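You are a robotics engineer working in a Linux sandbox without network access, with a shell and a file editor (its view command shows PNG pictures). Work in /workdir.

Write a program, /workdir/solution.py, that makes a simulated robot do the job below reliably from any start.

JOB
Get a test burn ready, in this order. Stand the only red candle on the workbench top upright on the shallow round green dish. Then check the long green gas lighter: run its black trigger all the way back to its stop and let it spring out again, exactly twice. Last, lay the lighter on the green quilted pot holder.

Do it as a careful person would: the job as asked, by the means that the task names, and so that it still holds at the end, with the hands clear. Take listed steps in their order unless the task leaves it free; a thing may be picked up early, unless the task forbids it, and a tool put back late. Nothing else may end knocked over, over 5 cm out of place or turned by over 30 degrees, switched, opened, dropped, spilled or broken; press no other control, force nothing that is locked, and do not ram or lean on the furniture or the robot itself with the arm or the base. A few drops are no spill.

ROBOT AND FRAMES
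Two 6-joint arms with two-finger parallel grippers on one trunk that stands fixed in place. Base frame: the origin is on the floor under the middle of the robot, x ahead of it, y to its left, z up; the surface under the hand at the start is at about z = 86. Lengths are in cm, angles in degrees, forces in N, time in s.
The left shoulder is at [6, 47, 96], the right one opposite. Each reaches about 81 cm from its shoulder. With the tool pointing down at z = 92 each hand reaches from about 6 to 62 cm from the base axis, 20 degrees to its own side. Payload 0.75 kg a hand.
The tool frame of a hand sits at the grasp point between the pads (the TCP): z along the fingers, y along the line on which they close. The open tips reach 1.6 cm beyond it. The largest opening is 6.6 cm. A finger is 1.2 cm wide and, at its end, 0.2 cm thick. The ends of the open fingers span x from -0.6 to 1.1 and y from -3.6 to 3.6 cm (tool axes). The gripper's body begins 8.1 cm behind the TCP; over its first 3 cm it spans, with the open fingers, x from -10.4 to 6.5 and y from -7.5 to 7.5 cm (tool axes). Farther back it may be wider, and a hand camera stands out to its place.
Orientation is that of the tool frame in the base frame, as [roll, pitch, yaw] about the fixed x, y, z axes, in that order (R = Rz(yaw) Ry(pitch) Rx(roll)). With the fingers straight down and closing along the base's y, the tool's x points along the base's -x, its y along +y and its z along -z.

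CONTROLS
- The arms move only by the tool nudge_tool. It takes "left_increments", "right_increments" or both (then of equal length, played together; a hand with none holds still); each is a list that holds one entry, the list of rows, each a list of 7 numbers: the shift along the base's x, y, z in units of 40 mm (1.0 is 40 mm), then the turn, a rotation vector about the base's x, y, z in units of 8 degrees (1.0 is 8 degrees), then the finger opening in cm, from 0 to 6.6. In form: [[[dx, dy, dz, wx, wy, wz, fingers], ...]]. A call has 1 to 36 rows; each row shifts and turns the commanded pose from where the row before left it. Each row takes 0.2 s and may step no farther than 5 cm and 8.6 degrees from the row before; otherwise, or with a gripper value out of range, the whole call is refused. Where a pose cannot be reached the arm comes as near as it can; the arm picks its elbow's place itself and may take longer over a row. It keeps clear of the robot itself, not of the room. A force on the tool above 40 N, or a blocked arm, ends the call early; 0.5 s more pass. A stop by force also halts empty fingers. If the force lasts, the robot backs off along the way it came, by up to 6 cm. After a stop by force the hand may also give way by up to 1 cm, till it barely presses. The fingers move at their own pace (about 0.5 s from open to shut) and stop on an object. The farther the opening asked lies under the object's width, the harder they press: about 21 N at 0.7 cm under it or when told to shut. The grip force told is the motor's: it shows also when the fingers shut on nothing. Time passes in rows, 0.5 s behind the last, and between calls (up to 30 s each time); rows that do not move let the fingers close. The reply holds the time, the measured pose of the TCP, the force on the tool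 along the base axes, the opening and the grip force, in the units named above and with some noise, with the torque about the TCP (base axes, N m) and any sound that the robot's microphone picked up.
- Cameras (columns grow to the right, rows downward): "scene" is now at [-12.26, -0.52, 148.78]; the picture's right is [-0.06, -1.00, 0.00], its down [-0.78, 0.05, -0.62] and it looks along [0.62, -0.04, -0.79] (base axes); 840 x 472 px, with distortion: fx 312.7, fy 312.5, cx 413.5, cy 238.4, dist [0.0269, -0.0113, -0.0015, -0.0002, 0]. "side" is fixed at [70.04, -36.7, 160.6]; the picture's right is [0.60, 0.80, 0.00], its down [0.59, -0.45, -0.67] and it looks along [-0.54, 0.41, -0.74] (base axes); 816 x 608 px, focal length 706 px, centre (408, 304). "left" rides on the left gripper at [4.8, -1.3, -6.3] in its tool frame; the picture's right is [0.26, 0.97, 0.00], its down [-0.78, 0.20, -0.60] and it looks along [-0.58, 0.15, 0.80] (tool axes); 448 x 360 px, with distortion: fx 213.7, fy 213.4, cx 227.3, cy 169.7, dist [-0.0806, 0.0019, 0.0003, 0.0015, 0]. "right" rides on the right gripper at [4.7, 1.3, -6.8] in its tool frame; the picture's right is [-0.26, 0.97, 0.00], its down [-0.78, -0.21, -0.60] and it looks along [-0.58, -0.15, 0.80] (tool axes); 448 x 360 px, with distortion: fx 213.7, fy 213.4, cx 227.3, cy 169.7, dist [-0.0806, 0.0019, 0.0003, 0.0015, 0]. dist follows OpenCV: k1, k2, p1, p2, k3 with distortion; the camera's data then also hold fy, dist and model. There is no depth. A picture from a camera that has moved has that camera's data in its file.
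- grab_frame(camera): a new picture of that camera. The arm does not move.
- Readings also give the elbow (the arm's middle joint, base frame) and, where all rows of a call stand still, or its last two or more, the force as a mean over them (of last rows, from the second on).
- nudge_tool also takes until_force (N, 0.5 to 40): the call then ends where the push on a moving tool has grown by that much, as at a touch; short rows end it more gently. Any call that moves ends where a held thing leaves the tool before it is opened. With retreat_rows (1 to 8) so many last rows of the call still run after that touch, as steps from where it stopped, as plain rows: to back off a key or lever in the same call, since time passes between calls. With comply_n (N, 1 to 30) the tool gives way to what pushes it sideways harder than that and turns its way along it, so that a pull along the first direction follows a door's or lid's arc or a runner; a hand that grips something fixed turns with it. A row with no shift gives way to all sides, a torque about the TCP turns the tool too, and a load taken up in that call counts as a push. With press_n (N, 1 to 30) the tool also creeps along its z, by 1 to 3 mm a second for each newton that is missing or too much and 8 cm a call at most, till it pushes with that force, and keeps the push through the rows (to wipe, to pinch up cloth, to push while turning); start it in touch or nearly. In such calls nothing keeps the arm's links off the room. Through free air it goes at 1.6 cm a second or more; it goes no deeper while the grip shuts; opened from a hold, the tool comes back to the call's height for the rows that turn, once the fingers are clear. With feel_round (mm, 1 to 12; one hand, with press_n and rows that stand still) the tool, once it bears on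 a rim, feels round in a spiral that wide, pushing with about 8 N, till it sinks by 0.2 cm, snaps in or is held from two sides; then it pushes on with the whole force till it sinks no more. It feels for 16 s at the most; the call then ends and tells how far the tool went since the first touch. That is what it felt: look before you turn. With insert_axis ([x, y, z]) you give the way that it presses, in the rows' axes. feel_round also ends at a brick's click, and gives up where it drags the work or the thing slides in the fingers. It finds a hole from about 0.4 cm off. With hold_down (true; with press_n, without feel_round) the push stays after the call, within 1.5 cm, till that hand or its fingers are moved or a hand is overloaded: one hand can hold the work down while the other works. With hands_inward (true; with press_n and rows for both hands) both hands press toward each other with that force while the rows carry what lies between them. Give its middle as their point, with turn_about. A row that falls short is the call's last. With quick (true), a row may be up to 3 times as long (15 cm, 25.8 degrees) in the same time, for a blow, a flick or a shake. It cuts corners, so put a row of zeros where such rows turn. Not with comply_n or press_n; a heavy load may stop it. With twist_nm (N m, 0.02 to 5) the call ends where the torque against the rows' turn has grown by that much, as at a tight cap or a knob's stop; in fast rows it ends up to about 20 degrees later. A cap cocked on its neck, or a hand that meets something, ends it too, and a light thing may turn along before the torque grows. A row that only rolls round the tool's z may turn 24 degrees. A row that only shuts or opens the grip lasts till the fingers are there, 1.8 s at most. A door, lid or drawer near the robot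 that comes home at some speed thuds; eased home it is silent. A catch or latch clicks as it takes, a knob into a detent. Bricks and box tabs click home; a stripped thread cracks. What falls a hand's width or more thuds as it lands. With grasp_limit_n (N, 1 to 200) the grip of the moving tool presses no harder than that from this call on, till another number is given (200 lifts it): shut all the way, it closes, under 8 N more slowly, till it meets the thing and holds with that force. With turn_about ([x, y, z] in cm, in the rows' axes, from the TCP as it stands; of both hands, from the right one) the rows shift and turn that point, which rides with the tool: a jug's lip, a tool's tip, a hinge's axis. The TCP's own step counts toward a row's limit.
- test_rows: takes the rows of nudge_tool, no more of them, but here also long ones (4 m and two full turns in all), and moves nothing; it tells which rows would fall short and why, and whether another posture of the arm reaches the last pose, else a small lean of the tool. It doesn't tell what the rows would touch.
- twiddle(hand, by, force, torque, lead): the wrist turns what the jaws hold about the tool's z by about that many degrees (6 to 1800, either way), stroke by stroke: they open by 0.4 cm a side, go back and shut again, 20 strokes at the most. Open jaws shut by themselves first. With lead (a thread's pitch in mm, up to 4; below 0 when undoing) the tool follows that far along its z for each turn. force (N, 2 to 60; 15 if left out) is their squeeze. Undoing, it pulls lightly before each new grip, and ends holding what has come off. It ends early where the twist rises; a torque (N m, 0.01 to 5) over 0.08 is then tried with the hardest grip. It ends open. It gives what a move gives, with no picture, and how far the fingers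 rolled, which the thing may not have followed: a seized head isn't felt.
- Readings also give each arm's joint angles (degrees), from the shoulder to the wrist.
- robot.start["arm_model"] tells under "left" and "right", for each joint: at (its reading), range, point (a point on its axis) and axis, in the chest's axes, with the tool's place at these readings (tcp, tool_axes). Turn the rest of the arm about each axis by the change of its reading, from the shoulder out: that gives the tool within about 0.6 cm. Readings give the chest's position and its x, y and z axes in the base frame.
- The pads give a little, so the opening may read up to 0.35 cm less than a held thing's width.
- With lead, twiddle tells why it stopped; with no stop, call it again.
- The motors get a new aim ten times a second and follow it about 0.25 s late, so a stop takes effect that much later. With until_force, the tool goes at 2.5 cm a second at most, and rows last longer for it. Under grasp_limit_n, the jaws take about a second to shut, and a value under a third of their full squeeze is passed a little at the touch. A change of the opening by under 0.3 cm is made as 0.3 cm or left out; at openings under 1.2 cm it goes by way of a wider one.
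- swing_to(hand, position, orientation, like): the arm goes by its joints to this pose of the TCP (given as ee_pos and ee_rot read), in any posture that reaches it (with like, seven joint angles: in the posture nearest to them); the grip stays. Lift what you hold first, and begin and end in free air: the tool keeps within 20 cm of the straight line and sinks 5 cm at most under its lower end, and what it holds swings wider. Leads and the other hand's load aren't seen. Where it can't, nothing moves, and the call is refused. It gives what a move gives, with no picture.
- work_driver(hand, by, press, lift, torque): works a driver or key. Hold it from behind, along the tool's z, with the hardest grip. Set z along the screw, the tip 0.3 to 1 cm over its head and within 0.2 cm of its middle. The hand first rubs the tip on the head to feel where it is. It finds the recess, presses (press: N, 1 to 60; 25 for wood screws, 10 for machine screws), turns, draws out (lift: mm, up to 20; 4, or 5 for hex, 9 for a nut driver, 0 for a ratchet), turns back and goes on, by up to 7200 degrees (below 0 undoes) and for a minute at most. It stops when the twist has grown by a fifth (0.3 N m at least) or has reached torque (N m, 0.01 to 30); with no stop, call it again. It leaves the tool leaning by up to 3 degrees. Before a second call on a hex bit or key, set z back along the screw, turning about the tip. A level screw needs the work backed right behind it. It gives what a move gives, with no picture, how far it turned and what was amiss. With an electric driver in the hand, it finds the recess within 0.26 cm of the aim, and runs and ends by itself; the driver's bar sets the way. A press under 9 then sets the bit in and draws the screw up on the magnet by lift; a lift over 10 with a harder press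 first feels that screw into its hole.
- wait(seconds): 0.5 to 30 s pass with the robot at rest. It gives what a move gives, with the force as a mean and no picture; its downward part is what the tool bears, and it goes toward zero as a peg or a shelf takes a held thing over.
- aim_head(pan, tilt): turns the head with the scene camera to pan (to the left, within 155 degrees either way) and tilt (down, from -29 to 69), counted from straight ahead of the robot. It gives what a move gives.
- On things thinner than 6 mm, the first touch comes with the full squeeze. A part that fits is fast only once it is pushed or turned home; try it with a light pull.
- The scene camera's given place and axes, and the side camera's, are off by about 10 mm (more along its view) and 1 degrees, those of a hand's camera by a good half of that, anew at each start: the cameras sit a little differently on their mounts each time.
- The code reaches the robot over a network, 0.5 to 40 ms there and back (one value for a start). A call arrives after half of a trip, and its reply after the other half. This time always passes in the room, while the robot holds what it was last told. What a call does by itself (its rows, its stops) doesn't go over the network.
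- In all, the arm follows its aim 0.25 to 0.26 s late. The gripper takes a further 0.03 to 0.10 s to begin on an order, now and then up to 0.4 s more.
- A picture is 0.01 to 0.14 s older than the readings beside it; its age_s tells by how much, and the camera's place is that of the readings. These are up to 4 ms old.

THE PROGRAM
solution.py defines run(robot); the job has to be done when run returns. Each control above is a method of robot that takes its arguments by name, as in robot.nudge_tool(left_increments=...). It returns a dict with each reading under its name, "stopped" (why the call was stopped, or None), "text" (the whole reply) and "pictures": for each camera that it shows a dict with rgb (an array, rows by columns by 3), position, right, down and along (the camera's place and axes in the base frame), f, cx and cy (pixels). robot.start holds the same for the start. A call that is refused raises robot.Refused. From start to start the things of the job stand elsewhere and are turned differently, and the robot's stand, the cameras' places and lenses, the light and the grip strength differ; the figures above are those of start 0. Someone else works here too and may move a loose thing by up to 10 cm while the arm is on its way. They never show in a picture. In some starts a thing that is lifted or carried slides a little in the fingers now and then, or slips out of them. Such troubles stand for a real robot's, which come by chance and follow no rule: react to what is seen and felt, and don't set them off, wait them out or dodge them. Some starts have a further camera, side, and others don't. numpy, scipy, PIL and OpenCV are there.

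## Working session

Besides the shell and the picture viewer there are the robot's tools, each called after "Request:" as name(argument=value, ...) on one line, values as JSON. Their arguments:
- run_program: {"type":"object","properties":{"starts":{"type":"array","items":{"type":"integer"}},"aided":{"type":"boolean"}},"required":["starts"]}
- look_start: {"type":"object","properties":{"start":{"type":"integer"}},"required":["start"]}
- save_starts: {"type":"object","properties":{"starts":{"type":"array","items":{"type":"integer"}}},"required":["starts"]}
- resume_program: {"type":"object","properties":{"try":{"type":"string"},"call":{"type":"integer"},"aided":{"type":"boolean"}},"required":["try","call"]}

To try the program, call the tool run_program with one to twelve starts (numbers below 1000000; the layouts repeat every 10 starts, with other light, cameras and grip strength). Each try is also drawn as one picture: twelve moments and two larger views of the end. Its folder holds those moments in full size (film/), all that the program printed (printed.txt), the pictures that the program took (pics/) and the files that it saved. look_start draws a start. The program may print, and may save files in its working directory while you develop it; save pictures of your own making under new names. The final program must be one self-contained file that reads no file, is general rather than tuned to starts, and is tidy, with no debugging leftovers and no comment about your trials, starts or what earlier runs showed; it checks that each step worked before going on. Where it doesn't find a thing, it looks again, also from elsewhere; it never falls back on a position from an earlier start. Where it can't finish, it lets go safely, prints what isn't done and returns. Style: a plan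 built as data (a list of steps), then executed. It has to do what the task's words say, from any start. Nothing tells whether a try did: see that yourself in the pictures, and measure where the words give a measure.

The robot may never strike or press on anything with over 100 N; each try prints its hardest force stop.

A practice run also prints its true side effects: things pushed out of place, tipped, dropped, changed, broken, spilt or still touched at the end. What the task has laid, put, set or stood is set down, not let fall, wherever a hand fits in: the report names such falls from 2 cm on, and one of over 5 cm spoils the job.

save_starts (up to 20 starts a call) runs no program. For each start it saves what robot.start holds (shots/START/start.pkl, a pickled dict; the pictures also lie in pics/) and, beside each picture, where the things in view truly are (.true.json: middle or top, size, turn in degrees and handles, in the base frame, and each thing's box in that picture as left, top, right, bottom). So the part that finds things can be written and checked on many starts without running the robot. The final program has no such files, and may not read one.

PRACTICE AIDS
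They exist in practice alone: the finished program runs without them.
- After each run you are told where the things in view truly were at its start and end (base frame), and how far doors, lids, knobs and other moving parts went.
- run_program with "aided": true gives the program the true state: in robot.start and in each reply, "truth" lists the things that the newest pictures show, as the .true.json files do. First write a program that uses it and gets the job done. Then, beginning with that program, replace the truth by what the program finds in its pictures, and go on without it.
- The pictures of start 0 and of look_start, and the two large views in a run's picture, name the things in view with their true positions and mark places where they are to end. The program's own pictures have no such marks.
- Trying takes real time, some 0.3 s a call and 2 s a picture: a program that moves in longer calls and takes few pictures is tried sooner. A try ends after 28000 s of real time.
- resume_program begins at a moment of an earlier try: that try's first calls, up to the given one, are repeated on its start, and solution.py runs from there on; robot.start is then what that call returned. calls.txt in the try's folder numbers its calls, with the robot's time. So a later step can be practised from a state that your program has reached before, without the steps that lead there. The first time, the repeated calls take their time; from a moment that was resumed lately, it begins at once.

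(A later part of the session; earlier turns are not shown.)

Request:
run_program(starts=[0,1,2,3,4,5,6,8,9], aided=true)

```text
start 0: the program ran to its end; ended at 144 s after 132 calls; force stops 0; side effects: none; picture: runs/010_start0/film.png
truly, at the start (base frame, cm): red candle middle [44.3, 0.7, 89.2], turned 28.0 degrees; candle dish middle [30.1, -22.3, 86.8], turned -101.0 degrees; lighter trigger middle [26.6, 0.3, 88.4], slid to -0.0 (shut 0.0, open 0.5); long gas lighter middle [26.0, 1.9, 87.0], turned 19.0 degrees; pot holder middle [32.0, 31.9, 86.6], turned 73.0 degrees; nail middle [52.7, 15.2, 90.2], turned -90.0 degrees; nail middle [52.7, 20.8, 90.2], turned -90.0 degrees; wicked tealight cup middle [51.5, 8.6, 87.3], turned -90.0 degrees; silicone candle mould middle [55.5, 18.0, 89.4], turned -90.0 degrees; nail middle [58.3, 15.2, 90.2], turned -90.0 degrees; wicked tealight cup middle [51.9, 2.8, 87.3], turned -90.0 degrees; nail middle [58.3, 20.8, 90.2], turned -90.0 degrees; kitchen scale tare button middle [49.1, -24.9, 87.9], slid to -0.0 (shut 0.0, open 0.2); wicked tealight cup middle [57.7, 8.6, 87.3], turned -90.0 degrees; wicked tealight cup middle [58.1, 2.8, 87.3], turned -90.0 degrees; kitchen scale middle [58.0, -19.9, 86.9], turned -93.0 degrees
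truly, at the end (base frame, cm): red candle middle [29.8, -22.3, 89.7], turned 27.0 degrees; candle dish middle [30.1, -22.3, 86.8], turned -102.0 degrees; lighter trigger middle [33.3, 32.5, 89.5], slid to -0.0 (shut 0.0, open 0.5); long gas lighter middle [32.4, 34.0, 88.1], turned 30.0 degrees; pot holder middle [32.0, 31.9, 86.6], turned 73.0 degrees; enamel saucepan middle [60.6, 64.5, 90.4], turned 52.0 degrees; tool drawer middle [43.2, 59.7, 73.1], slid to 0.0 (shut 0.0, open 38.0); kitchen scale tare button middle [49.1, -24.9, 87.9], slid to -0.0 (shut 0.0, open 0.2)
truly, parts that move: lighter trigger slides from 0 (shut) to 5 (open) mm: -0 at the start, -0 to 5 on the way, -0 at the end; kitchen scale tare button slides from 0 (shut) to 2 (open) mm: -0 at the start, -0 to -0 on the way, -0 at the end; tool drawer slides from 0 (shut) to 380 (open) mm: 0 at the start, 0 to 0 on the way, 0 at the end; packing drawer slides from 0 (shut) to 380 (open) mm: 0 at the start, 0 to 0 on the way, 0 at the end
Done.

start 1: the program ran to its end; ended at 155 s after 149 calls; force stops 0; side effects: none; picture: runs/010_start1/film.png
truly, at the start (base frame, cm): red candle middle [35.8, -24.5, 89.2], turned -10.0 degrees; candle dish middle [24.5, -31.7, 86.8], turned -179.0 degrees; lighter trigger middle [33.2, -2.2, 88.4], slid to -0.0 (shut 0.0, open 0.5); long gas lighter middle [32.8, -3.9, 87.0], turned 167.0 degrees; pot holder middle [33.4, 30.0, 86.6], turned 10.0 degrees; wicked tealight cup middle [44.4, 3.5, 87.3], turned -90.0 degrees; wicked tealight cup middle [44.8, -2.3, 87.3], turned -90.0 degrees; kitchen scale tare button middle [42.0, -30.0, 87.9], slid to -0.0 (shut 0.0, open 0.2); wicked tealight cup middle [50.6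, 3.5, 87.3], turned -90.0 degrees; nail middle [52.7, 15.2, 90.2], turned -90.0 degrees; wicked tealight cup middle [51.0, -2.3, 87.3], turned -90.0 degrees; kitchen scale middle [50.9, -25.0, 86.9], turned -93.0 degrees; nail middle [52.7, 20.8, 90.2], turned -90.0 degrees; silicone candle mould middle [55.5, 18.0, 89.4], turned -90.0 degrees; nail middle [58.3, 15.2, 90.2], turned -90.0 degrees; packing drawer middle [43.2, -0.1, 73.1], slid to 0.0 (shut 0.0, open 38.0)
truly, at the end (base frame, cm): red candle middle [24.5, -32.0, 89.7], turned -7.0 degrees; candle dish middle [24.5, -31.7, 86.8], turned -179.0 degrees; lighter trigger middle [33.8, 28.4, 89.4], slid to -0.0 (shut 0.0, open 0.5); long gas lighter middle [32.8, 27.0, 88.0], turned 146.0 degrees; pot holder middle [33.4, 30.0, 86.6], turned 10.0 degrees; enamel saucepan middle [60.6, 64.5, 90.4], turned 52.0 degrees; tool drawer middle [43.2, 59.7, 73.1], slid to 0.0 (shut 0.0, open 38.0); kitchen scale tare button middle [42.0, -30.0, 87.9], slid to -0.0 (shut 0.0, open 0.2)
truly, parts that move: lighter trigger slides from 0 (shut) to 5 (open) mm: -0 at the start, -0 to 5 on the way, -0 at the end; kitchen scale tare button slides from 0 (shut) to 2 (open) mm: -0 at the start, -0 to -0 on the way, -0 at the end; packing drawer slides from 0 (shut) to 380 (open) mm: 0 at the start, 0 to 0 on the way, 0 at the end; tool drawer slides from 0 (shut) to 380 (open) mm: 0 at the start, 0 to 0 on the way, 0 at the end
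Trying to stand the red candle on the dish: it slipped out of the fingers
Done.

start 2: the program ran to its end; ended at 127 s after 117 calls; force stops 0; side effects: none; picture: runs/010_start2/film.png
truly, at the start (base frame, cm): red candle middle [40.7, 1.6, 89.2], turned -141.0 degrees; candle dish middle [33.2, -22.9, 86.8], turned 177.0 degrees; lighter trigger middle [25.1, 18.3, 88.4], slid to -0.0 (shut 0.0, open 0.5); long gas lighter middle [26.1, 16.8, 87.0], turned -147.0 degrees; pot holder middle [31.5, 42.4, 86.6], turned 16.0 degrees; kitchen scale tare button middle [43.8, -20.0, 87.9], slid to -0.0 (shut 0.0, open 0.2); wicked tealight cup middle [46.2, 13.5, 87.3], turned -90.0 degrees; silicone candle mould middle [55.5, 28.0, 89.4], turned -90.0 degrees; wicked tealight cup middle [46.6, 7.7, 87.3], turned -90.0 degrees; wicked tealight cup middle [52.4, 13.5, 87.3], turned -90.0 degrees; wicked tealight cup middle [52.8, 7.7, 87.3], turned -90.0 degrees; kitchen scale middle [52.7, -15.0, 86.9], turned -93.0 degrees; packing drawer middle [43.2, 9.9, 73.1], slid to 0.0 (shut 0.0, open 38.0)
truly, at the end (base frame, cm): red candle middle [32.8, -22.7, 89.7], turned -142.0 degrees; candle dish middle [33.2, -22.9, 86.8], turned 177.0 degrees; lighter trigger middle [32.5, 41.1, 89.4], slid to -0.0 (shut 0.0, open 0.5); long gas lighter middle [31.9, 39.6, 88.0], turned 158.0 degrees; pot holder middle [31.5, 42.4, 86.6], turned 16.0 degrees; enamel saucepan middle [60.6, 74.5, 90.4], turned 52.0 degrees; tool drawer middle [43.2, 69.7, 73.1], slid to 0.0 (shut 0.0, open 38.0)
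truly, parts that move: lighter trigger slides from 0 (shut) to 5 (open) mm: -0 at the start, -0 to 5 on the way, -0 at the end; kitchen scale tare button slides from 0 (shut) to 2 (open) mm: -0 at the start, -0 to -0 on the way, -0 at the end; packing drawer slides from 0 (shut) to 380 (open) mm: 0 at the start, 0 to 0 on the way, 0 at the end; tool drawer slides from 0 (shut) to 380 (open) mm: 0 at the start, 0 to 0 on the way, 0 at the end
Done.

start 3: the program ran to its end; ended at 198 s after 165 calls; force stops 1, the hardest at 65 N; side effects: none; picture: runs/010_start3/film.png
truly, at the start (base frame, cm): red candle middle [46.4, 0.1, 89.2], turned 80.0 degrees; candle dish middle [31.6, -19.4, 86.8], turned 133.0 degrees; lighter trigger middle [37.3, -0.8, 88.4], slid to -0.0 (shut 0.0, open 0.5); long gas lighter middle [37.2, 0.9, 87.0], turned 2.0 degrees; pot holder middle [40.4, 42.5, 86.6], turned 29.0 degrees; kitchen scale tare button middle [47.9, -20.1, 87.9], slid to -0.0 (shut 0.0, open 0.2); wicked tealight cup middle [50.3, 13.5, 87.3], turned -90.0 degrees; wicked tealight cup middle [50.7, 7.7, 87.3], turned -90.0 degrees; nail middle [57.7, 25.2, 90.2], turned -90.0 degrees; kitchen scale middle [56.8, -15.0, 86.9], turned -93.0 degrees; wicked tealight cup middle [56.5, 13.5, 87.3], turned -90.0 degrees; nail middle [57.7, 30.8, 90.2], turned -90.0 degrees; second mould cavity middle [57.7, 25.2, 87.1], slid to -0.0 (shut 0.0, open 0.0); wicked tealight cup middle [56.9, 7.7, 87.3], turned -90.0 degrees; silicone candle mould middle [60.5, 28.0, 89.4], turned -90.0 degrees; first mould cavity middle [57.7, 30.8, 87.1], slid to -0.0 (shut 0.0, open 0.0)
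truly, at the end (base frame, cm): red candle middle [31.8, -19.2, 89.7], turned 95.0 degrees; candle dish middle [31.6, -19.4, 86.8], turned 133.0 degrees; lighter trigger middle [40.9, 42.3, 89.5], slid to -0.0 (shut 0.0, open 0.5); long gas lighter middle [41.2, 44.0, 88.1], turned -10.0 degrees; pot holder middle [40.4, 42.5, 86.6], turned 29.0 degrees; enamel saucepan middle [65.6, 74.5, 90.4], turned 52.0 degrees; tool drawer middle [48.3, 69.7, 73.1], slid to 0.0 (shut 0.0, open 38.0)
truly, parts that move: lighter trigger slides from 0 (shut) to 5 (open) mm: -0 at the start, -0 to 5 on the way, -0 at the end; kitchen scale tare button slides from 0 (shut) to 2 (open) mm: -0 at the start, -0 to -0 on the way, -0 at the end; second mould cavity slides from 0 (shut) to 0 (open) mm: -0 at the start, -0 to -0 on the way, -0 at the end; first mould cavity slides from 0 (shut) to 0 (open) mm: -0 at the start, -0 to -0 on the way, -0 at the end; tool drawer slides from 0 (shut) to 380 (open) mm: 0 at the start, 0 to 0 on the way, 0 at the end; packing drawer slides from 0 (shut) to 380 (open) mm: 0 at the start, 0 to 0 on the way, 0 at the end
Trying to work the trigger the second time: the check did not pass
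Done.

start 4: the program ran to its end; ended at 154 s after 144 calls; force stops 0; side effects: none; picture: runs/010_start4/film.png
truly, at the start (base frame, cm): red candle middle [46.0, -10.9, 89.2], turned -139.0 degrees; candle dish middle [34.5, -24.4, 86.8], turned -19.0 degrees; lighter trigger middle [43.3, 6.2, 88.4], slid to -0.0 (shut 0.0, open 0.5); long gas lighter middle [41.6, 6.0, 87.0], turned 96.0 degrees; pot holder middle [33.6, 20.7, 86.6], turned -178.0 degrees; nail middle [57.7, 20.2, 90.2], turned -90.0 degrees; wicked tealight cup middle [56.5, 2.5, 87.3], turned -90.0 degrees; nail middle [57.7, 25.8, 90.2], turned -90.0 degrees; wicked tealight cup middle [56.9, -3.3, 87.3], turned -90.0 degrees; silicone candle mould middle [60.5, 23.0, 89.4], turned -90.0 degrees; nail middle [63.3, 20.2, 90.2], turned -90.0 degrees; packing drawer middle [48.2, 4.9, 73.1], slid to 0.0 (shut 0.0, open 38.0); wicked tealight cup middle [62.7, 2.5, 87.3], turned -90.0 degrees; nail middle [63.3, 25.8, 90.2], turned -90.0 degrees; wicked tealight cup middle [63.1, -3.3, 87.3], turned -90.0 degrees
truly, at the end (base frame, cm): red candle middle [34.5, -24.3, 89.7], turned -139.0 degrees; candle dish middle [34.5, -24.4, 86.8], turned -19.0 degrees; lighter trigger middle [33.9, 20.9, 89.4], slid to -0.0 (shut 0.0, open 0.5); long gas lighter middle [32.6, 19.8, 88.1], turned 130.0 degrees; pot holder middle [33.6, 20.7, 86.6], turned -178.0 degrees; enamel saucepan middle [65.6, 69.5, 90.4], turned 52.0 degrees; tool drawer middle [48.2, 64.7, 73.1], slid to 0.0 (shut 0.0, open 38.0); kitchen scale tare button middle [54.1, -31.1, 87.9], slid to -0.0 (shut 0.0, open 0.2)
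truly, parts that move: lighter trigger slides from 0 (shut) to 5 (open) mm: -0 at the start, -0 to 5 on the way, -0 at the end; packing drawer slides from 0 (shut) to 380 (open) mm: 0 at the start, 0 to 0 on the way, 0 at the end; tool drawer slides from 0 (shut) to 380 (open) mm: 0 at the start, 0 to 0 on the way, 0 at the end; kitchen scale tare button slides from 0 (shut) to 2 (open) mm: -0 at the start, -0 to -0 on the way, -0 at the end
Done.

start 5: the program ran to its end; ended at 141 s after 131 calls; force stops 0; side effects: none; picture: runs/010_start5/film.png
truly, at the start (base frame, cm): red candle middle [55.2, -7.0, 89.2], turned 96.0 degrees; candle dish middle [39.8, -18.0, 86.8], turned -97.0 degrees; lighter trigger middle [40.3, 11.4, 88.4], slid to -0.0 (shut 0.0, open 0.5); long gas lighter middle [41.5, 10.2, 87.0], turned -135.0 degrees; pot holder middle [42.5, 39.2, 86.6], turned -67.0 degrees; wicked tealight cup middle [55.5, 8.5, 87.3], turned -90.0 degrees; silicone candle mould middle [65.5, 23.0, 89.4], turned -90.0 degrees; wicked tealight cup middle [55.9, 2.7, 87.3], turned -90.0 degrees; wicked tealight cup middle [61.7, 8.5, 87.3], turned -90.0 degrees; wicked tealight cup middle [62.1, 2.7, 87.3], turned -90.0 degrees
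truly, at the end (base frame, cm): red candle middle [39.9, -17.8, 89.7], turned 97.0 degrees; candle dish middle [39.8, -18.0, 86.8], turned -97.0 degrees; lighter trigger middle [41.1, 39.8, 89.4], slid to -0.0 (shut 0.0, open 0.5); long gas lighter middle [40.7, 38.2, 88.1], turned 165.0 degrees; pot holder middle [42.5, 39.2, 86.6], turned -68.0 degrees; tool drawer middle [53.2, 64.7, 73.1], slid to 0.0 (shut 0.0, open 38.0); enamel saucepan middle [70.6, 69.5, 90.4], turned 52.0 degrees
truly, parts that move: lighter trigger slides from 0 (shut) to 5 (open) mm: -0 at the start, -0 to 5 on the way, -0 at the end; tool drawer slides from 0 (shut) to 380 (open) mm: 0 at the start, 0 to 0 on the way, 0 at the end; kitchen scale tare button slides from 0 (shut) to 2 (open) mm: -0 at the start, -0 to -0 on the way, -0 at the end; packing drawer slides from 0 (shut) to 380 (open) mm: 0 at the start, 0 to 0 on the way, 0 at the end
Done.

start 6: the program ran to its end; ended at 197 s after 187 calls; force stops 0; side effects: none; picture: runs/010_start6/film.png
truly, at the start (base frame, cm): red candle middle [51.6, -20.7, 89.2], turned -88.0 degrees; candle dish middle [40.5, -13.6, 86.8], turned -83.0 degrees; lighter trigger middle [31.2, 3.6, 88.4], slid to -0.0 (shut 0.0, open 0.5); long gas lighter middle [30.3, 5.0, 87.0], turned 31.0 degrees; pot holder middle [39.7, 28.0, 86.6], turned 147.0 degrees; nail middle [57.7, 15.2, 90.2], turned -90.0 degrees; nail middle [57.7, 20.8, 90.2], turned -90.0 degrees; second mould cavity middle [57.7, 15.2, 87.1], slid to -0.0 (shut 0.0, open 0.0); first mould cavity middle [57.7, 20.8, 87.1], slid to -0.0 (shut 0.0, open 0.0); silicone candle mould middle [60.5, 18.0, 89.4], turned -90.0 degrees; nail middle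 [63.3, 15.2, 90.2], turned -90.0 degrees; wicked tealight cup middle [61.0, 3.5, 87.3], turned -90.0 degrees; nail middle [63.3, 20.8, 90.2], turned -90.0 degrees; fourth mould cavity middle [63.3, 15.2, 87.1], slid to -0.0 (shut 0.0, open 0.0); packing drawer middle [48.2, -0.1, 73.1], slid to 0.0 (shut 0.0, open 38.0); wicked tealight cup middle [61.4, -2.3, 87.3], turned -90.0 degrees
truly, at the end (base frame, cm): red candle middle [40.5, -13.0, 89.7], turned -87.0 degrees; candle dish middle [40.5, -13.6, 86.8], turned -83.0 degrees; lighter trigger middle [39.3, 28.5, 89.5], slid to -0.0 (shut 0.0, open 0.5); long gas lighter middle [39.0, 30.3, 88.1], turned 8.0 degrees; pot holder middle [39.2, 28.2, 86.6], turned 146.0 degrees; enamel saucepan middle [65.6, 64.5, 90.4], turned 52.0 degrees; tool drawer middle [48.2, 59.7, 73.1], slid to 0.0 (shut 0.0, open 38.0)
truly, parts that move: lighter trigger slides from 0 (shut) to 5 (open) mm: -0 at the start, -0 to 5 on the way, -0 at the end; second mould cavity slides from 0 (shut) to 0 (open) mm: -0 at the start, -0 to -0 on the way, -0 at the end; first mould cavity slides from 0 (shut) to 0 (open) mm: -0 at the start, -0 to -0 on the way, -0 at the end; fourth mould cavity slides from 0 (shut) to 0 (open) mm: -0 at the start, -0 to -0 on the way, -0 at the end; packing drawer slides from 0 (shut) to 380 (open) mm: 0 at the start, 0 to 0 on the way, 0 at the end; tool drawer slides from 0 (shut) to 380 (open) mm: 0 at the start, 0 to 0 on the way, 0 at the end; kitchen scale tare button slides from 0 (shut) to 2 (open) mm: -0 at the start, -0 to -0 on the way, -0 at the end; third mould cavity slides from 0 (shut) to 0 (open) mm: -0 at the start, -0 to -0 on the way, -0 at the end
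Trying to lay the lighter on the pot holder: the check did not pass
Done.

start 8: the program ran to its end; ended at 176 s after 166 calls; force stops 0; side effects: none; picture: runs/010_start8/film.png
truly, at the start (base frame, cm): red candle middle [42.0, 9.7, 89.2], turned 126.0 degrees; candle dish middle [25.8, -15.7, 86.8], turned 128.0 degrees; lighter trigger middle [29.0, 5.4, 88.4], slid to -0.0 (shut 0.0, open 0.5); long gas lighter middle [28.1, 6.9, 87.0], turned 31.0 degrees; pot holder middle [32.3, 43.0, 86.6], turned 13.0 degrees; nail middle [52.7, 25.8, 90.2], turned -90.0 degrees; nail middle [52.7, 20.2, 90.2], turned -90.0 degrees; silicone candle mould middle [55.5, 23.0, 89.4], turned -90.0 degrees; nail middle [58.3, 25.8, 90.2], turned -90.0 degrees; nail middle [58.3, 20.2, 90.2], turned -90.0 degrees; wicked tealight cup middle [51.5, 12.3, 87.3], turned -90.0 degrees; wicked tealight cup middle [57.7, 12.3, 87.3], turned -90.0 degrees; wicked tealight cup middle [51.9, 6.5, 87.3], turned -90.0 degrees; kitchen scale tare button middle [49.1, -21.2, 87.9], slid to -0.0 (shut 0.0, open 0.2); wicked tealight cup middle [58.1, 6.5, 87.3], turned -90.0 degrees; kitchen scale middle [58.0, -16.2, 86.9], turned -93.0 degrees
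truly, at the end (base frame, cm): red candle middle [26.0, -15.5, 89.7], turned 125.0 degrees; candle dish middle [25.8, -15.7, 86.8], turned 128.0 degrees; lighter trigger middle [32.6, 41.1, 89.5], slid to -0.0 (shut 0.0, open 0.5); long gas lighter middle [31.2, 42.1, 88.1], turned 54.0 degrees; pot holder middle [32.3, 43.0, 86.6], turned 13.0 degrees; enamel saucepan middle [60.6, 69.5, 90.4], turned 52.0 degrees; tool drawer middle [43.2, 64.7, 73.1], slid to 0.0 (shut 0.0, open 38.0)
truly, parts that move: lighter trigger slides from 0 (shut) to 5 (open) mm: -0 at the start, -0 to 5 on the way, -0 at the end; kitchen scale tare button slides from 0 (shut) to 2 (open) mm: -0 at the start, -0 to -0 on the way, -0 at the end; tool drawer slides from 0 (shut) to 380 (open) mm: 0 at the start, 0 to 0 on the way, 0 at the end; packing drawer slides from 0 (shut) to 380 (open) mm: 0 at the start, 0 to 0 on the way, 0 at the end
Trying to stand the red candle on the dish: the check did not pass
Done.

start 9: the program ran to its end; ended at 141 s after 128 calls; force stops 0; side effects: none; picture: runs/010_start9/film.png
truly, at the start (base frame, cm): red candle middle [46.7, 9.1, 89.2], turned 27.0 degrees; candle dish middle [36.9, -13.8, 86.8], turned 168.0 degrees; lighter trigger middle [33.5, 7.6, 88.4], slid to -0.0 (shut 0.0, open 0.5); long gas lighter middle [34.5, 6.2, 87.0], turned -145.0 degrees; pot holder middle [42.5, 31.6, 86.6], turned 170.0 degrees; nail middle [57.7, 25.2, 90.2], turned -90.0 degrees; nail middle [57.7, 30.8, 90.2], turned -90.0 degrees; silicone candle mould middle [60.5, 28.0, 89.4], turned -90.0 degrees; nail middle [63.3, 25.2, 90.2], turned -90.0 degrees; wicked tealight cup middle [59.9, 13.5, 87.3], turned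 -90.0 degrees; kitchen scale tare button middle [57.5, -20.1, 87.9], slid to -0.0 (shut 0.0, open 0.2); wicked tealight cup middle [60.3, 7.7, 87.3], turned -90.0 degrees; packing drawer middle [48.2, 9.9, 73.1], slid to 0.0 (shut 0.0, open 38.0); wicked tealight cup middle [66.1, 13.5, 87.3], turned -90.0 degrees; kitchen scale middle [66.4, -15.0, 86.9], turned -93.0 degrees; wicked tealight cup middle [66.5, 7.7, 87.3], turned -90.0 degrees
truly, at the end (base frame, cm): red candle middle [36.9, -13.9, 89.7], turned 24.0 degrees; candle dish middle [36.9, -13.8, 86.8], turned 168.0 degrees; lighter trigger middle [41.9, 32.8, 89.5], slid to -0.0 (shut 0.0, open 0.5); long gas lighter middle [42.5, 31.2, 88.1], turned -160.0 degrees; pot holder middle [42.5, 31.6, 86.6], turned 170.0 degrees; enamel saucepan middle [65.6, 74.5, 90.4], turned 52.0 degrees; tool drawer middle [48.3, 69.7, 73.1], slid to 0.0 (shut 0.0, open 38.0)
truly, parts that move: lighter trigger slides from 0 (shut) to 5 (open) mm: -0 at the start, -0 to 5 on the way, -0 at the end; kitchen scale tare button slides from 0 (shut) to 2 (open) mm: -0 at the start, -0 to -0 on the way, -0 at the end; packing drawer slides from 0 (shut) to 380 (open) mm: 0 at the start, 0 to 0 on the way, 0 at the end; tool drawer slides from 0 (shut) to 380 (open) mm: 0 at the start, 0 to 0 on the way, 0 at the end
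Done.
```

```bash
cd /workdir && python3 rep.py 010 | tr -d "'"
```

```text
010_start0 r36/0 l6/-5 l9/-6 l12/-5  [c8 f12 e15 F30 d0.2 t0] [c8 f12 e15 F22 d0.2 t0] q {dish: 0.82, cand: 0.81, gas: 0.73, hold: 0.54} carry [6.7 5.8] rel [0.0, 0.0] Fmax 22 [] [0.9736842105263158, 0.9868421052631579]
010_start1 r16/0 r16/0 r16/0 r12/15 r12/21 l12/133  [c8 f12 e15 F24 d0.2 t0] [c8 f12 e15 F24 d0.2 t0] q {dish: 0.83, cand: 0.82, gas: 0.69, hold: 0.58} carry [5.1 5.8] rel [0.0, 0.1] Fmax 22 [29 pick_up slip] [0.9868421052631579, 1.0]
010_start2 r28/0 l0/1 l0/0 l0/0  [c8 f12 e15 F18 d0.1 t0] [c8 f12 e15 F26 d0.0 t0] q {dish: 0.73, cand: 0.79, gas: 0.67, hold: 0.6} carry [6.1 5.4] rel [0.0, 0.0] Fmax 27 [] [0.9868421052631579, 0.9868421052631579]
010_start3 r44/0 l24/-33 l24/-32 l27/-33 l40/-58  [c12 f18 e24 F36 d0.0 t0] [c- f- e27 F32 STOP d2.5 t29] [c15 f18 e21 F28 d0.0 t0] q {dish: 0.72, cand: 0.93, gas: (0.74, 1), hold: 0.4} carry [7.  6.3] rel [0.0, 0.0] Fmax 26 [] [0.9868421052631579, 0.9473684210526315]
010_start4 r20/0 l24/48 l18/52 l40/59  [c12 f12 e21 F33 d0.1 t0] [c12 f12 e18 F26 d0.1 t0] q {dish: 0.74, cand: 0.81, gas: 0.64, hold: 0.5} carry [5.5 5.8] rel [0.0, 0.0] Fmax 20 [] [1.0, 1.0]
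010_start5 r32/0 l3/2 l6/-2 l0/2  [c15 f18 e21 F27 d0.0 t0] [c12 f21 e24 F31 d0.1 t0] q {dish: 0.69, cand: 0.83, gas: 0.6, hold: 0.71} carry [6.  5.3] rel [0.0, 0.0] Fmax 25 [] [1.0, 1.0]
010_start6 r16/0 r24/0 l9/0 l6/4 l16/0 l0/126 l0/-41  [c8 f12 e15 F19 d0.1 t0] [c8 f12 e18 F24 d0.2 t0] q {dish: 0.61, cand: (0.78, 1), gas: 0.6, hold: 0.6} carry [5.3 5.1] rel [0.0, 0.0, 0.0] Fmax 19 [] [1.0, 0.8947368421052632]
010_start8 l44/-27 r16/0 l0/2 l0/0 l4/1  [c12 f12 e18 F25 d0.3 t0] [c8 f15 e18 F24 d0.3 t0] q {dish: 0.73, cand: 0.67, gas: 0.75, hold: 0.56} carry [6.2 5.9] rel [0.0, 0.0, 0.0] Fmax 23 [] [1.0, 0.9736842105263158]
010_start9 l48/-27 l0/0 l3/0 l0/0  [c8 f12 e15 F22 d0.1 t0] [c8 f12 e15 F23 d0.0 t0] q {dish: 0.77, cand: 0.82, gas: 0.67, hold: 0.67} carry [5.2 5. ] rel [0.0, 0.1] Fmax 22 [] [1.0, 1.0]
```

```bash
cd /workdir && sed 's/, /,/g' runs/010_start3/out.txt | cut -c1-150 | sed -n '/STEP work the trigger the sec/,$p' | grep -vE "PIC|park" | head -36; echo; sed 's/, /,/g' runs/010_start8/out.txt | cut -c1-150 | sed -n '/ deliver/,$p' | head -36 | grep -v "set_down"
```

```text
STEP work the trigger the second time
   PLAN lighter 4.2 left head -91.59 lean 24.0 roll -32.44 turn  None None
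77 close_in l 6  [34.83,3.77,99.73] [165.2,20.1,85.7] [10.0,-17.1,1.0] 6.6 | [38.1,0.1,87.0] 1.0 0 -0.0 
   FIND long gas lighter q 0.98 [38.35,-5.29,86.82] x [0.04,1.0,0.0] z [0.0,0.0,1.0] tilt [-1.36,-0.01] err [0.16,-0.33,-0.18]
79 close_in l 4  [36.73,1.68,96.57] [165.2,20.7,85.0] [-9.7,14.1,-2.4] 6.6 | [38.1,0.1,87.0] 1.0 0 -0.0 
80 close_in l 2  [37.17,0.99,95.18] [166.0,19.9,85.3] [-11.0,15.5,-1.8] 6.6 | [38.1,0.1,87.0] 1.0 0 -0.0 
   FIND long gas lighter q 1.0 [37.96,-5.36,86.57] x [0.04,1.0,0.0] z [0.0,0.0,1.0] tilt [-0.88,1.4] err [-0.23,-0.4,-0.43]
82 close_in l 3  [37.59,-0.53,92.31] [166.3,19.1,85.4] [-10.1,16.5,-0.7] 6.6 | [38.1,0.1,87.0] 1.0 0 -0.0 
   FIND long gas lighter q 0.98 [37.92,-5.36,86.57] x [0.05,1.0,0.0] z [0.0,0.0,1.0] tilt [-0.42,1.73] err [-0.27,-0.41,-0.43]
84 close_in l 2  [37.68,-1.53,90.98] [165.7,19.6,84.8] [-11.0,16.4,0.6] 6.6 | [38.1,0.1,87.0] 1.0 0 -0.0 
   FIND long gas lighter q 0.98 [37.91,-5.39,86.62] x [0.05,1.0,0.0] z [0.0,0.0,1.0] tilt [-0.36,1.71] err [-0.28,-0.44,-0.38]
86 aim l 1  [37.77,-1.75,90.66] [165.7,19.6,84.7] [-10.3,16.8,0.3] 6.6 | [38.1,0.1,87.0] 1.0 0 -0.0 
87 grip l 1  [37.75,-1.96,90.7] [165.7,19.9,84.7] [-11.1,18.1,-1.0] 0.0 | [39.6,0.1,87.0] -6.0 0 -0.0 
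88 stroke l 7 4 [37.77,-1.91,89.76] [165.5,19.8,84.6] [-4.8,7.9,6.4] 0.0 | [39.7,0.0,87.0] -6.0 0 -0.0 
89 stroke l 7 8 [37.65,-1.94,89.72] [165.5,19.5,84.5] [-1.2,1.7,13.7] 0.0 | [39.6,0.0,87.1] -6.0 4 -0.0 
90 stroke l 7 12 [37.2,-1.88,89.64] [166.5,19.1,84.6] [-5.3,5.5,17.1] 0.0 | [39.3,0.1,87.4] -6.0 20 -0.0 
91 stroke l 7 15 [37.42,-1.99,89.56] [166.7,18.7,84.7] [-10.1,8.8,21.7] 0.0 | [39.6,-0.1,87.4] -6.0 24 -0.0 
92 stroke l 7 18 [37.55,-2.03,89.57] [167.0,18.7,84.5] [-15.7,17.0,20.1] 0.0 | [39.7,-0.1,87.4] -6.0 24 -0.0 
93 stroke l 7 21 [37.65,-2.03,89.55] [166.9,18.7,84.2] [-12.0,9.1,26.0] 0.0 | [39.8,-0.1,87.4] -6.0 25 0.0 
94 stroke l 7 24 [37.66,-2.03,89.46] [166.9,18.7,84.2] [-8.5,4.2,31.1] 0.0 | [39.9,-0.1,87.5] -6.0 29 0.04 
95 stroke l 7 27 [37.87,-1.57,87.81] [167.8,17.3,84.9] [-1.1,3.4,2.1] 0.0 | [42.2,-0.4,87.0] -11.0 0 -0.0 STOP stopped in row 3 (left hand): the force
96 stroke l 7  [37.55,-1.77,90.59] [167.3,18.0,85.0] [2.8,-3.5,-7.0] 0.0 | [42.2,-0.4,87.0] -11.0 0 -0.0 
97 stroke l 3  [37.74,-2.07,92.66] [165.7,19.8,84.5] [1.0,-0.5,-8.2] 0.0 | [42.2,-0.4,87.0] -11.0 0 -0.0 
98 make_safe/let_go l 5  [37.34,-1.55,97.39] [165.5,19.9,84.4] [1.0,-1.4,-8.2] 0.0 | [42.2,-0.4,87.0] -11.0 0 -0.0 
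   PLAN lighter 5.21 left head -92.79 lean 27.0 roll -33.81 turn  None None
101 close_in l 22  [35.45,4.64,98.77] [163.8,21.2,84.9] [-9.5,13.3,-2.5] 6.6 | [42.2,-0.4,87.0] -11.0 0 -0.0 
102 close_in l 1  [35.52,3.83,98.8] [163.2,21.5,83.8] [-8.6,13.1,-2.4] 6.6 | [42.2,-0.4,87.0] -11.0 0 -0.0 
   FIND long gas lighter q 0.87 [41.07,-6.05,87.03] x [0.24,0.97,0.0] z [0.0,0.0,1.0] tilt [-2.22,0.94] err [-0.17,-0.69,0.03]
104 close_in l 5  [40.87,0.47,95.11] [163.4,21.6,72.6] [-13.0,15.1,-2.7] 6.6 | [42.2,-0.4,87.0] -11.0 0 -0.0 
   FIND long gas lighter q 0.98 [40.9,-5.74,86.45] x [0.25,0.97,0.0] z [0.0,0.0,1.0] tilt [-1.02,1.11] err [-0.34,-0.38,-0.55]
106 close_in l 3  [41.17,-0.89,92.04] [163.5,21.3,72.4] [-11.9,15.6,-1.1] 6.6 | [42.2,-0.4,87.0] -11.0 0 -0.0 
   FIND long gas lighter q 0.96 [40.81,-5.83,86.4] x [0.25,0.97,0.0] z [0.0,0.0,1.0] tilt [-0.54,1.7] err [-0.42,-0.46,-0.6]
108 close_in l 2  [41.37,-1.98,90.59] [163.5,21.6,72.2] [-11.6,15.7,0.3] 6.6 | [42.2,-0.4,87.0] -11.0 0 -0.0 
   FIND long gas lighter q 0.95 [40.8,-5.78,86.49] x [0.25,0.97,0.0] z [0.0,0.0,1.0] tilt [-0.5,1.57] err [-0.43,-0.42,-0.51]
110 aim l 1  [41.35,-2.16,90.59] [163.4,21.7,72.2] [-12.6,16.8,-0.8] 6.6 | [42.2,-0.4,87.0] -11.0 0 -0.0 
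111 grip l 1  [41.36,-2.26,90.66] [163.3,21.8,72.1] [-9.8,12.7,1.4] 0.0 | [42.2,-0.4,87.0] -11.0 0 -0.0 

22 deliver l 20  [26.68,-14.01,96.95] [177.7,45.6,112.1] [-4.8,22.8,-2.4] 3.61 | [26.2,-15.3,95.4] 126.0 6 -0.0 
23 deliver l 2  [26.27,-14.28,95.16] [179.6,43.8,113.3] [-5.0,19.1,-0.8] 3.61 | [25.7,-15.5,93.5] 126.0 4 -0.0 
24 PIC 8 deliver left
   FIT q 1.0 [0.16,-0.32,-0.22] [0.28,1.56]
   FIND candle dish q 0.73 [26.49,-15.13,86.04] x [1.0,-0.02,0.0] z [0.0,0.0,1.0] tilt [-1.38,-1.13] err [0.69,0.57,0.04]
25 deliver l 2  [26.27,-14.86,93.49] [-179.6,44.7,113.9] [2.1,-3.6,6.5] 3.61 | [25.6,-16.1,91.9] 126.0 4 -0.0 
26 deliver l 1  [26.06,-14.59,92.81] [-179.7,44.1,113.4] [0.1,-1.8,2.6] 3.61 | [25.4,-15.9,91.2] 125.0 3 -0.0 
27 PIC 9 deliver left
   FIT q 0.95 [-0.05,0.01,-0.0] [-0.02,1.24]
   FIND candle dish q 0.94 [26.63,-15.13,86.03] x [1.0,-0.08,0.0] z [0.0,0.0,1.0] tilt [-1.58,-1.23] err [0.83,0.57,0.03]
39 deliver/let_go/grip l 1  [26.07,-14.45,91.28] [-179.8,45.1,113.2] [-2.1,7.4,-0.7] 6.0 | [25.3,-15.8,89.7] 125.0 3 -0.0 
40 deliver/let_go l 5  [25.4,-12.4,92.63] [179.6,41.9,113.1] [4.5,-15.4,-5.0] 6.0 | [25.3,-15.8,89.7] 125.0 3 -0.0 
41 deliver/let_go l 3  [25.3,-12.71,94.96] [-179.9,44.2,113.0] [1.5,-7.7,-6.0] 6.0 | [25.3,-15.8,89.7] 125.0 3 -0.0 
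42 is_in_place l 5  [23.29,-8.22,100.11] [-179.1,45.7,113.6] [7.4,-20.0,-0.8] 6.61 | [25.3,-15.8,89.7] 125.0 3 -0.0 
43 PIC 10 is_in_place left
   FIND red candle q 0.93 [25.63,-15.21,88.8] x [1.0,-0.01,0.0] z [0.0,0.0,1.0] tilt [0.18,1.65] err [0.33,0.59,-0.3]
   FIND candle dish q 0.81 [27.63,-15.01,85.88] x [0.99,-0.14,0.0] z [0.0,0.0,1.0] tilt [0.51,-3.98] err [1.83,0.69,-0.12]
44 make_safe/park l 22  [29.76,65.65,108.07] [-179.1,2.1,179.7] [-9.5,-8.0,-8.1] 6.61 | [25.3,-15.8,89.7] 125.0 3 -0.0 
45 PIC 11 locate scene
   FIND candle dish q 1.0 [24.84,-15.0,86.0] x [1.0,-0.08,0.0] z [0.0,0.0,1.0] tilt [0.0,0.0] err [-0.96,0.7,-0.0]
46 PIC 12 locate scene
   FIND red candle q 0.98 [24.58,-15.26,88.6] x [1.0,0.07,0.0] z [0.0,0.0,1.0] tilt [0.0,0.0] err [-0.72,0.54,-0.5]
   PLAN red candle 1.78 right head 59.63 lean 16.0 roll 0.0 turn [0.0,0.0,0.0] [0.27,0.26,0.0] [0.0,0.0,0.0]
47 close_in r 14  [22.35,-20.41,100.41] [-180.0,15.9,-120.6] [-5.9,-10.1,-5.0] 6.61 | [25.3,-15.8,89.7] 125.0 3 -0.0 
48 close_in r 1  [22.02,-19.45,100.57] [-179.9,16.2,-120.5] [-5.5,-10.4,-7.3] 6.61 | [25.3,-15.8,89.7] 125.0 3 -0.0 
```

```bash
cd /workdir && sed 's/, /,/g' runs/010_start6/out.txt | cut -c1-150 | sed -n '/STEP lay/,$p' | sed -n '/ pick_up\/grip/,$p'| head -32; grep -B3 -A3 NONE runs/010_start6/out.txt | cut -c1-150| head -8;  grep -B1 -A2 NONE runs/010_start3/out.txt | cut -c1-150| head -8; grep -B4 -A1 STOP runs/010_start1/out.txt | cut -c1-170; grep -B2 "holder q 0.4" runs/010_start3/out.txt | cut -c1-150
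```

```text
115 pick_up/grip l 1  [32.48,0.09,88.23] [-179.9,16.2,123.5] [-6.9,13.5,1.6] 2.55 | [30.5,4.8,87.0] 31.0 0 -0.0 
116 pick_up l 4  [32.47,0.18,89.8] [180.0,14.2,123.6] [-0.7,-0.1,-8.6] 2.55 | [30.5,5.0,88.7] 31.0 2 -0.0 
117 pick_up l 3  [32.54,0.04,91.88] [-179.9,15.4,123.6] [1.4,-5.5,-7.8] 2.55 | [30.6,4.8,90.7] 31.0 1 -0.0 
118 deliver l 19  [41.21,26.37,93.45] [-178.3,17.9,108.7] [14.1,-7.2,-3.8] 2.55 | [39.9,31.6,92.0] 15.0 5 -0.0 
119 deliver l 2  [41.01,27.05,92.32] [-179.8,16.3,108.0] [13.4,-3.8,-1.1] 2.53 | [39.7,32.3,91.1] 15.0 4 -0.0 
120 PIC 29 deliver left
   FIT q 0.97 [0.03,0.18,0.26] [2.92,-0.84]
   FIND pot holder q 0.67 [39.87,28.2,86.77] x [0.49,0.87,0.0] z [0.0,0.0,1.0] tilt [0.22,1.76] err [0.17,0.2,0.77]
121 deliver l 2  [40.33,25.35,92.16] [179.4,16.1,108.6] [-7.9,5.0,-1.9] 2.53 | [39.1,30.6,91.0] 15.0 3 -0.0 
122 deliver l 1  [40.68,25.09,91.94] [179.4,16.4,108.6] [-11.5,5.0,1.7] 2.53 | [39.4,30.3,90.7] 15.0 3 -0.0 
123 deliver l 1  [40.82,25.01,91.67] [179.3,16.5,108.5] [-8.7,2.8,1.0] 2.53 | [39.5,30.2,90.5] 15.0 3 -0.0 
124 PIC 30 deliver left
   FIT q 0.87 [-0.04,0.05,0.14] [1.83,-1.84]
   FIND pot holder q 0.6 [39.97,28.1,86.44] x [0.5,0.87,0.0] z [0.0,0.0,1.0] tilt [0.7,0.87] err [0.27,0.1,0.44]
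125 deliver/set_down l 1  [40.89,25.02,91.61] [179.3,16.5,108.4] [-3.2,0.9,4.7] 2.53 | [39.6,30.2,90.4] 15.0 3 -0.0 
126 deliver/set_down l 1  [41.01,25.0,91.38] [179.2,16.7,108.3] [0.6,-1.2,7.0] 2.53 | [39.7,30.2,90.1] 15.0 3 -0.0 
127 deliver/set_down l 1  [40.95,25.04,91.12] [179.2,16.7,108.4] [1.6,-0.4,6.2] 2.53 | [39.7,30.2,89.9] 15.0 3 -0.0 
128 deliver/set_down l 1  [40.9,25.04,90.85] [179.2,16.7,108.4] [1.6,-0.1,6.0] 2.53 | [39.6,30.2,89.6] 15.0 3 -0.0 
129 deliver/set_down l 1  [40.89,25.06,90.51] [179.2,16.7,108.6] [0.5,0.6,6.2] 2.53 | [39.6,30.2,89.3] 15.0 3 -0.0 
130 deliver/set_down l 1  [40.88,25.04,90.19] [179.2,16.7,108.6] [2.0,-0.2,6.3] 2.53 | [39.6,30.2,88.9] 15.0 3 -0.0 
131 deliver/set_down l 1  [40.82,25.06,89.87] [179.2,16.7,108.5] [0.9,-1.2,5.8] 2.53 | [39.5,30.2,88.6] 15.0 2 -0.0 
132 deliver/set_down l 1  [40.81,25.04,89.56] [179.2,16.7,108.6] [1.1,-0.5,5.6] 2.53 | [39.5,30.2,88.3] 15.0 2 -0.0 
133 deliver/set_down l 1  [40.87,25.02,89.37] [179.1,16.8,108.5] [2.4,0.0,9.6] 2.53 | [39.5,30.2,88.1] 15.0 2 -0.0 
134 deliver/set_down l 1  [40.89,25.01,89.33] [178.9,17.0,108.4] [5.6,-0.5,18.2] 2.52 | [39.5,30.1,88.1] 15.0 2 -0.0 
135 deliver/set_down l 1  [40.89,25.0,89.34] [178.9,17.0,108.4] [2.8,0.7,10.7] 2.52 | [39.5,30.1,88.1] 15.0 2 -0.0 
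136 deliver/let_go/grip l 1  [40.87,24.99,89.32] [178.9,17.0,108.4] [0.6,0.0,5.7] 4.92 | [39.5,30.1,88.1] 14.0 2 -0.0 
137 deliver/let_go l 5  [40.12,25.69,92.43] [-179.2,15.5,108.5] [0.0,-2.5,-9.6] 4.92 | [39.1,30.4,88.1] 13.0 2 -0.0 
138 is_in_place l 5  [39.33,28.79,98.84] [-178.9,15.6,109.0] [2.2,-2.2,-7.7] 6.6 | [39.1,30.4,88.1] 13.0 2 -0.0 
139 PIC 31 is_in_place left
   FIND long gas lighter q 0.63 [40.83,23.34,87.35] x [-0.27,0.96,0.0] z [0.0,0.0,1.0] tilt [2.27,0.79] err [0.59,-2.13,-0.75]
   FIND pot holder q 0.89 [40.34,28.65,87.0] x [0.52,0.85,0.0] z [0.0,0.0,1.0] tilt [4.52,-0.58] err [1.14,0.45,1.0]
140 make_safe/park l 12  [30.12,65.79,107.43] [178.3,1.4,178.6] [-7.5,-6.2,-6.9] 6.6 | [39.1,30.4,88.1] 13.0 2 -0.0 
   FIND red candle q 0.92 [51.36, -19.97, 89.24] x [1.0, -0.01, 0.0] z [0.0, 0.0, 1.0] tilt [-0.41, -0.59] err [-0.24, 0.73, 0.64]
11 close_in r 4  [49.05, -21.46, 97.12] [179.9, 16.2, -152.0] [-4.5, -2.9, 4.5] 6.6 | [51.0, -13.3, 89.2] -88.0 3 -0.0 
12 PIC 5 close_in right
   FIND red candle NONE [51.0, -13.3, 88.6]
13 close_in/locate/park/park r 3  [48.18, -21.72, 98.73] [180.0, 14.0, -152.0] [0.7, -0.6, -9.1] 6.6 | [50.8, -11.7, 89.2] -88.0 0 -0.0 
14 close_in/locate/park/park r 13  [30.25, -59.75, 107.8] [179.1, 1.6, 179.9] [0.2, 0.5, -8.0] 6.6 | [50.8, -11.7, 89.2] -88.0 0 -0.0 
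15 PIC 6 close_in/locate scene
158 PIC 32 is_in_place left
   FIND long gas lighter NONE [40.32, 39.02, 88.1]
159 is_in_place/park/park l 3  [41.76, 46.41, 100.4] [-177.2, 40.9, 77.8] [0.9, 1.5, -9.1] 6.6 | [41.2, 44.0, 88.1] -10.0 1 -0.0 
160 is_in_place/park/park l 20  [30.36, 65.88, 106.71] [179.4, -2.5, 177.9] [12.5, 8.1, 4.9] 6.6 | [41.2, 44.0, 88.1] -10.0 1 -0.0 
26 pick_up r 1  [32.52, -17.71, 90.53] [-179.7, 15.4, -138.0] [-9.0, -9.0, -2.9] 6.61 | [32.4, -17.4, 89.2] -9.0 0 -0.0 
27 PIC 9 pick_up right
   FIT q 0.89 [0.32, 0.23, -0.1] [3.95, 2.46]
28 pick_up/grip r 1  [32.53, -17.69, 90.58] [179.9, 15.2, -138.0] [-7.9, -5.8, 1.1] 3.71 | [32.4, -17.4, 89.2] -9.0 1 -0.0 
29 pick_up r 4  [32.59, -17.77, 93.16] [-179.6, 14.5, -138.0] [3.2, 4.3, 2.8] 0.26 | [32.4, -17.2, 89.2] -8.0 2 -0.0 STOP stopped in row 4 (right hand): the held thing le
30 make_safe/let_go r 5  [32.08, -18.44, 96.96] [-179.3, 12.7, -138.2] [-0.6, -1.5, -10.1] 0.26 | [31.6, -17.8, 93.0] -8.0 3 -0.0 
144 PIC 31 deliver left
   FIT q 0.83 [-0.04, -0.03, 0.01] [-1.51, 2.24]
   FIND pot holder q 0.4 [40.6, 42.43, 86.29] x [0.9, 0.43, 0.0] z [0.0, 0.0, 1.0] tilt [-0.48, 0.49] err [0.2, -0.07, 0.29]
--
161 PIC 33 is_in_place scene
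   FIND long gas lighter q 0.95 [44.17, 43.53, 87.0] x [0.18, 0.98, 0.0] z [0.0, 0.0, 1.0] tilt [0.0, 0.0] err [3.84, 4.51, -1.1]
   FIND pot holder q 0.41 [44.11, 45.21, 86.0] x [0.85, 0.52, 0.0] z [0.0, 0.0, 1.0] tilt [0.0, 0.0] err [3.71, 2.71, -0.0]
--
163 PIC 35 finish/is_in_place scene
   FIND long gas lighter q 0.98 [44.15, 43.49, 87.0] x [0.18, 0.98, 0.0] z [0.0, 0.0, 1.0] tilt [0.0, 0.0] err [3.83, 4.46, -1.1]
   FIND pot holder q 0.48 [44.08, 45.17, 86.0] x [0.85, 0.53, 0.0] z [0.0, 0.0, 1.0] tilt [0.0, 0.0] err [3.68, 2.67, 0.0]
--
165 PIC 37 is_in_place scene
   FIND long gas lighter q 0.98 [44.18, 43.51, 87.0] x [0.18, 0.98, 0.0] z [0.0, 0.0, 1.0] tilt [0.0, 0.0] err [3.86, 4.49, -1.1]
   FIND pot holder q 0.43 [44.11, 45.18, 86.0] x [0.86, 0.52, 0.0] z [0.0, 0.0, 1.0] tilt [0.0, 0.0] err [3.71, 2.68, -0.0]
```

```bash
cd /workdir && sed 's/, /,/g' runs/010_start1/out.txt | grep -A9 STOP | cut -c1-230; ls runs/010_start1 runs/010_start1/film; sed -n 28,33p runs/010_start1/calls.txt
```

```text
29 pick_up r 4  [32.59,-17.77,93.16] [-179.6,14.5,-138.0] [3.2,4.3,2.8] 0.26 | [32.4,-17.2,89.2] -8.0 2 -0.0 STOP stopped in row 4 (right hand): the held thing left the tool; the commanded pose is now the
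30 make_safe/let_go r 5  [32.08,-18.44,96.96] [-179.3,12.7,-138.2] [-0.6,-1.5,-10.1] 0.26 | [31.6,-17.8,93.0] -8.0 3 -0.0 
31 make_safe/park r 3  [32.27,-18.25,100.91] [-179.3,12.8,-138.2] [-0.1,-1.0,-9.7] 0.26 | [31.7,-17.5,97.0] -7.0 3 -0.0 
32 make_safe/park r 13  [29.84,-59.52,107.31] [179.2,2.0,-179.9] [-8.5,5.5,-9.3] 6.61 | [30.3,-18.0,89.2] -7.0 0 -0.0 
33 PIC 10 locate scene
   FIND candle dish q 0.83 [23.48,-30.62,86.0] x [0.97,-0.24,0.0] z [0.0,0.0,1.0] tilt [0.0,0.0] err [-1.02,1.08,0.0]
34 PIC 11 locate scene
   FIND red candle q 0.91 [29.2,-17.09,88.6] x [1.0,0.0,0.0] z [0.0,0.0,1.0] tilt [0.0,0.0] err [-1.1,0.91,-0.0]
   PLAN red candle 1.79 right head 52.18 lean 16.0 roll 0.0 turn [0.0,0.0,0.0] [-5.72,-13.53,0.0] [0.0,0.0,0.0]
35 close_in r 14  [25.94,-22.04,100.67] [-179.9,15.5,-128.0] [-7.1,-9.0,-5.0] 6.61 | [30.3,-18.0,89.2] -7.0 0 -0.0 
runs/010_start1:
calls.txt
film
film.png
log.pkl
out.txt
pics
printed.txt
solution.py

runs/010_start1/film:
00_0s.png
01_9s.png
02_25s.png
03_40s.png
04_57s.png
05_70s.png
06_88s.png
07_104s.png
08_115s.png
09_145s.png
10_155s.png
11_155s.png
28 26.2 s nudge_tool
29 28.2 s nudge_tool
30 29.7 s nudge_tool
31 30.9 s nudge_tool
32 34.0 s nudge_tool
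33 34.0 s grab_frame
```

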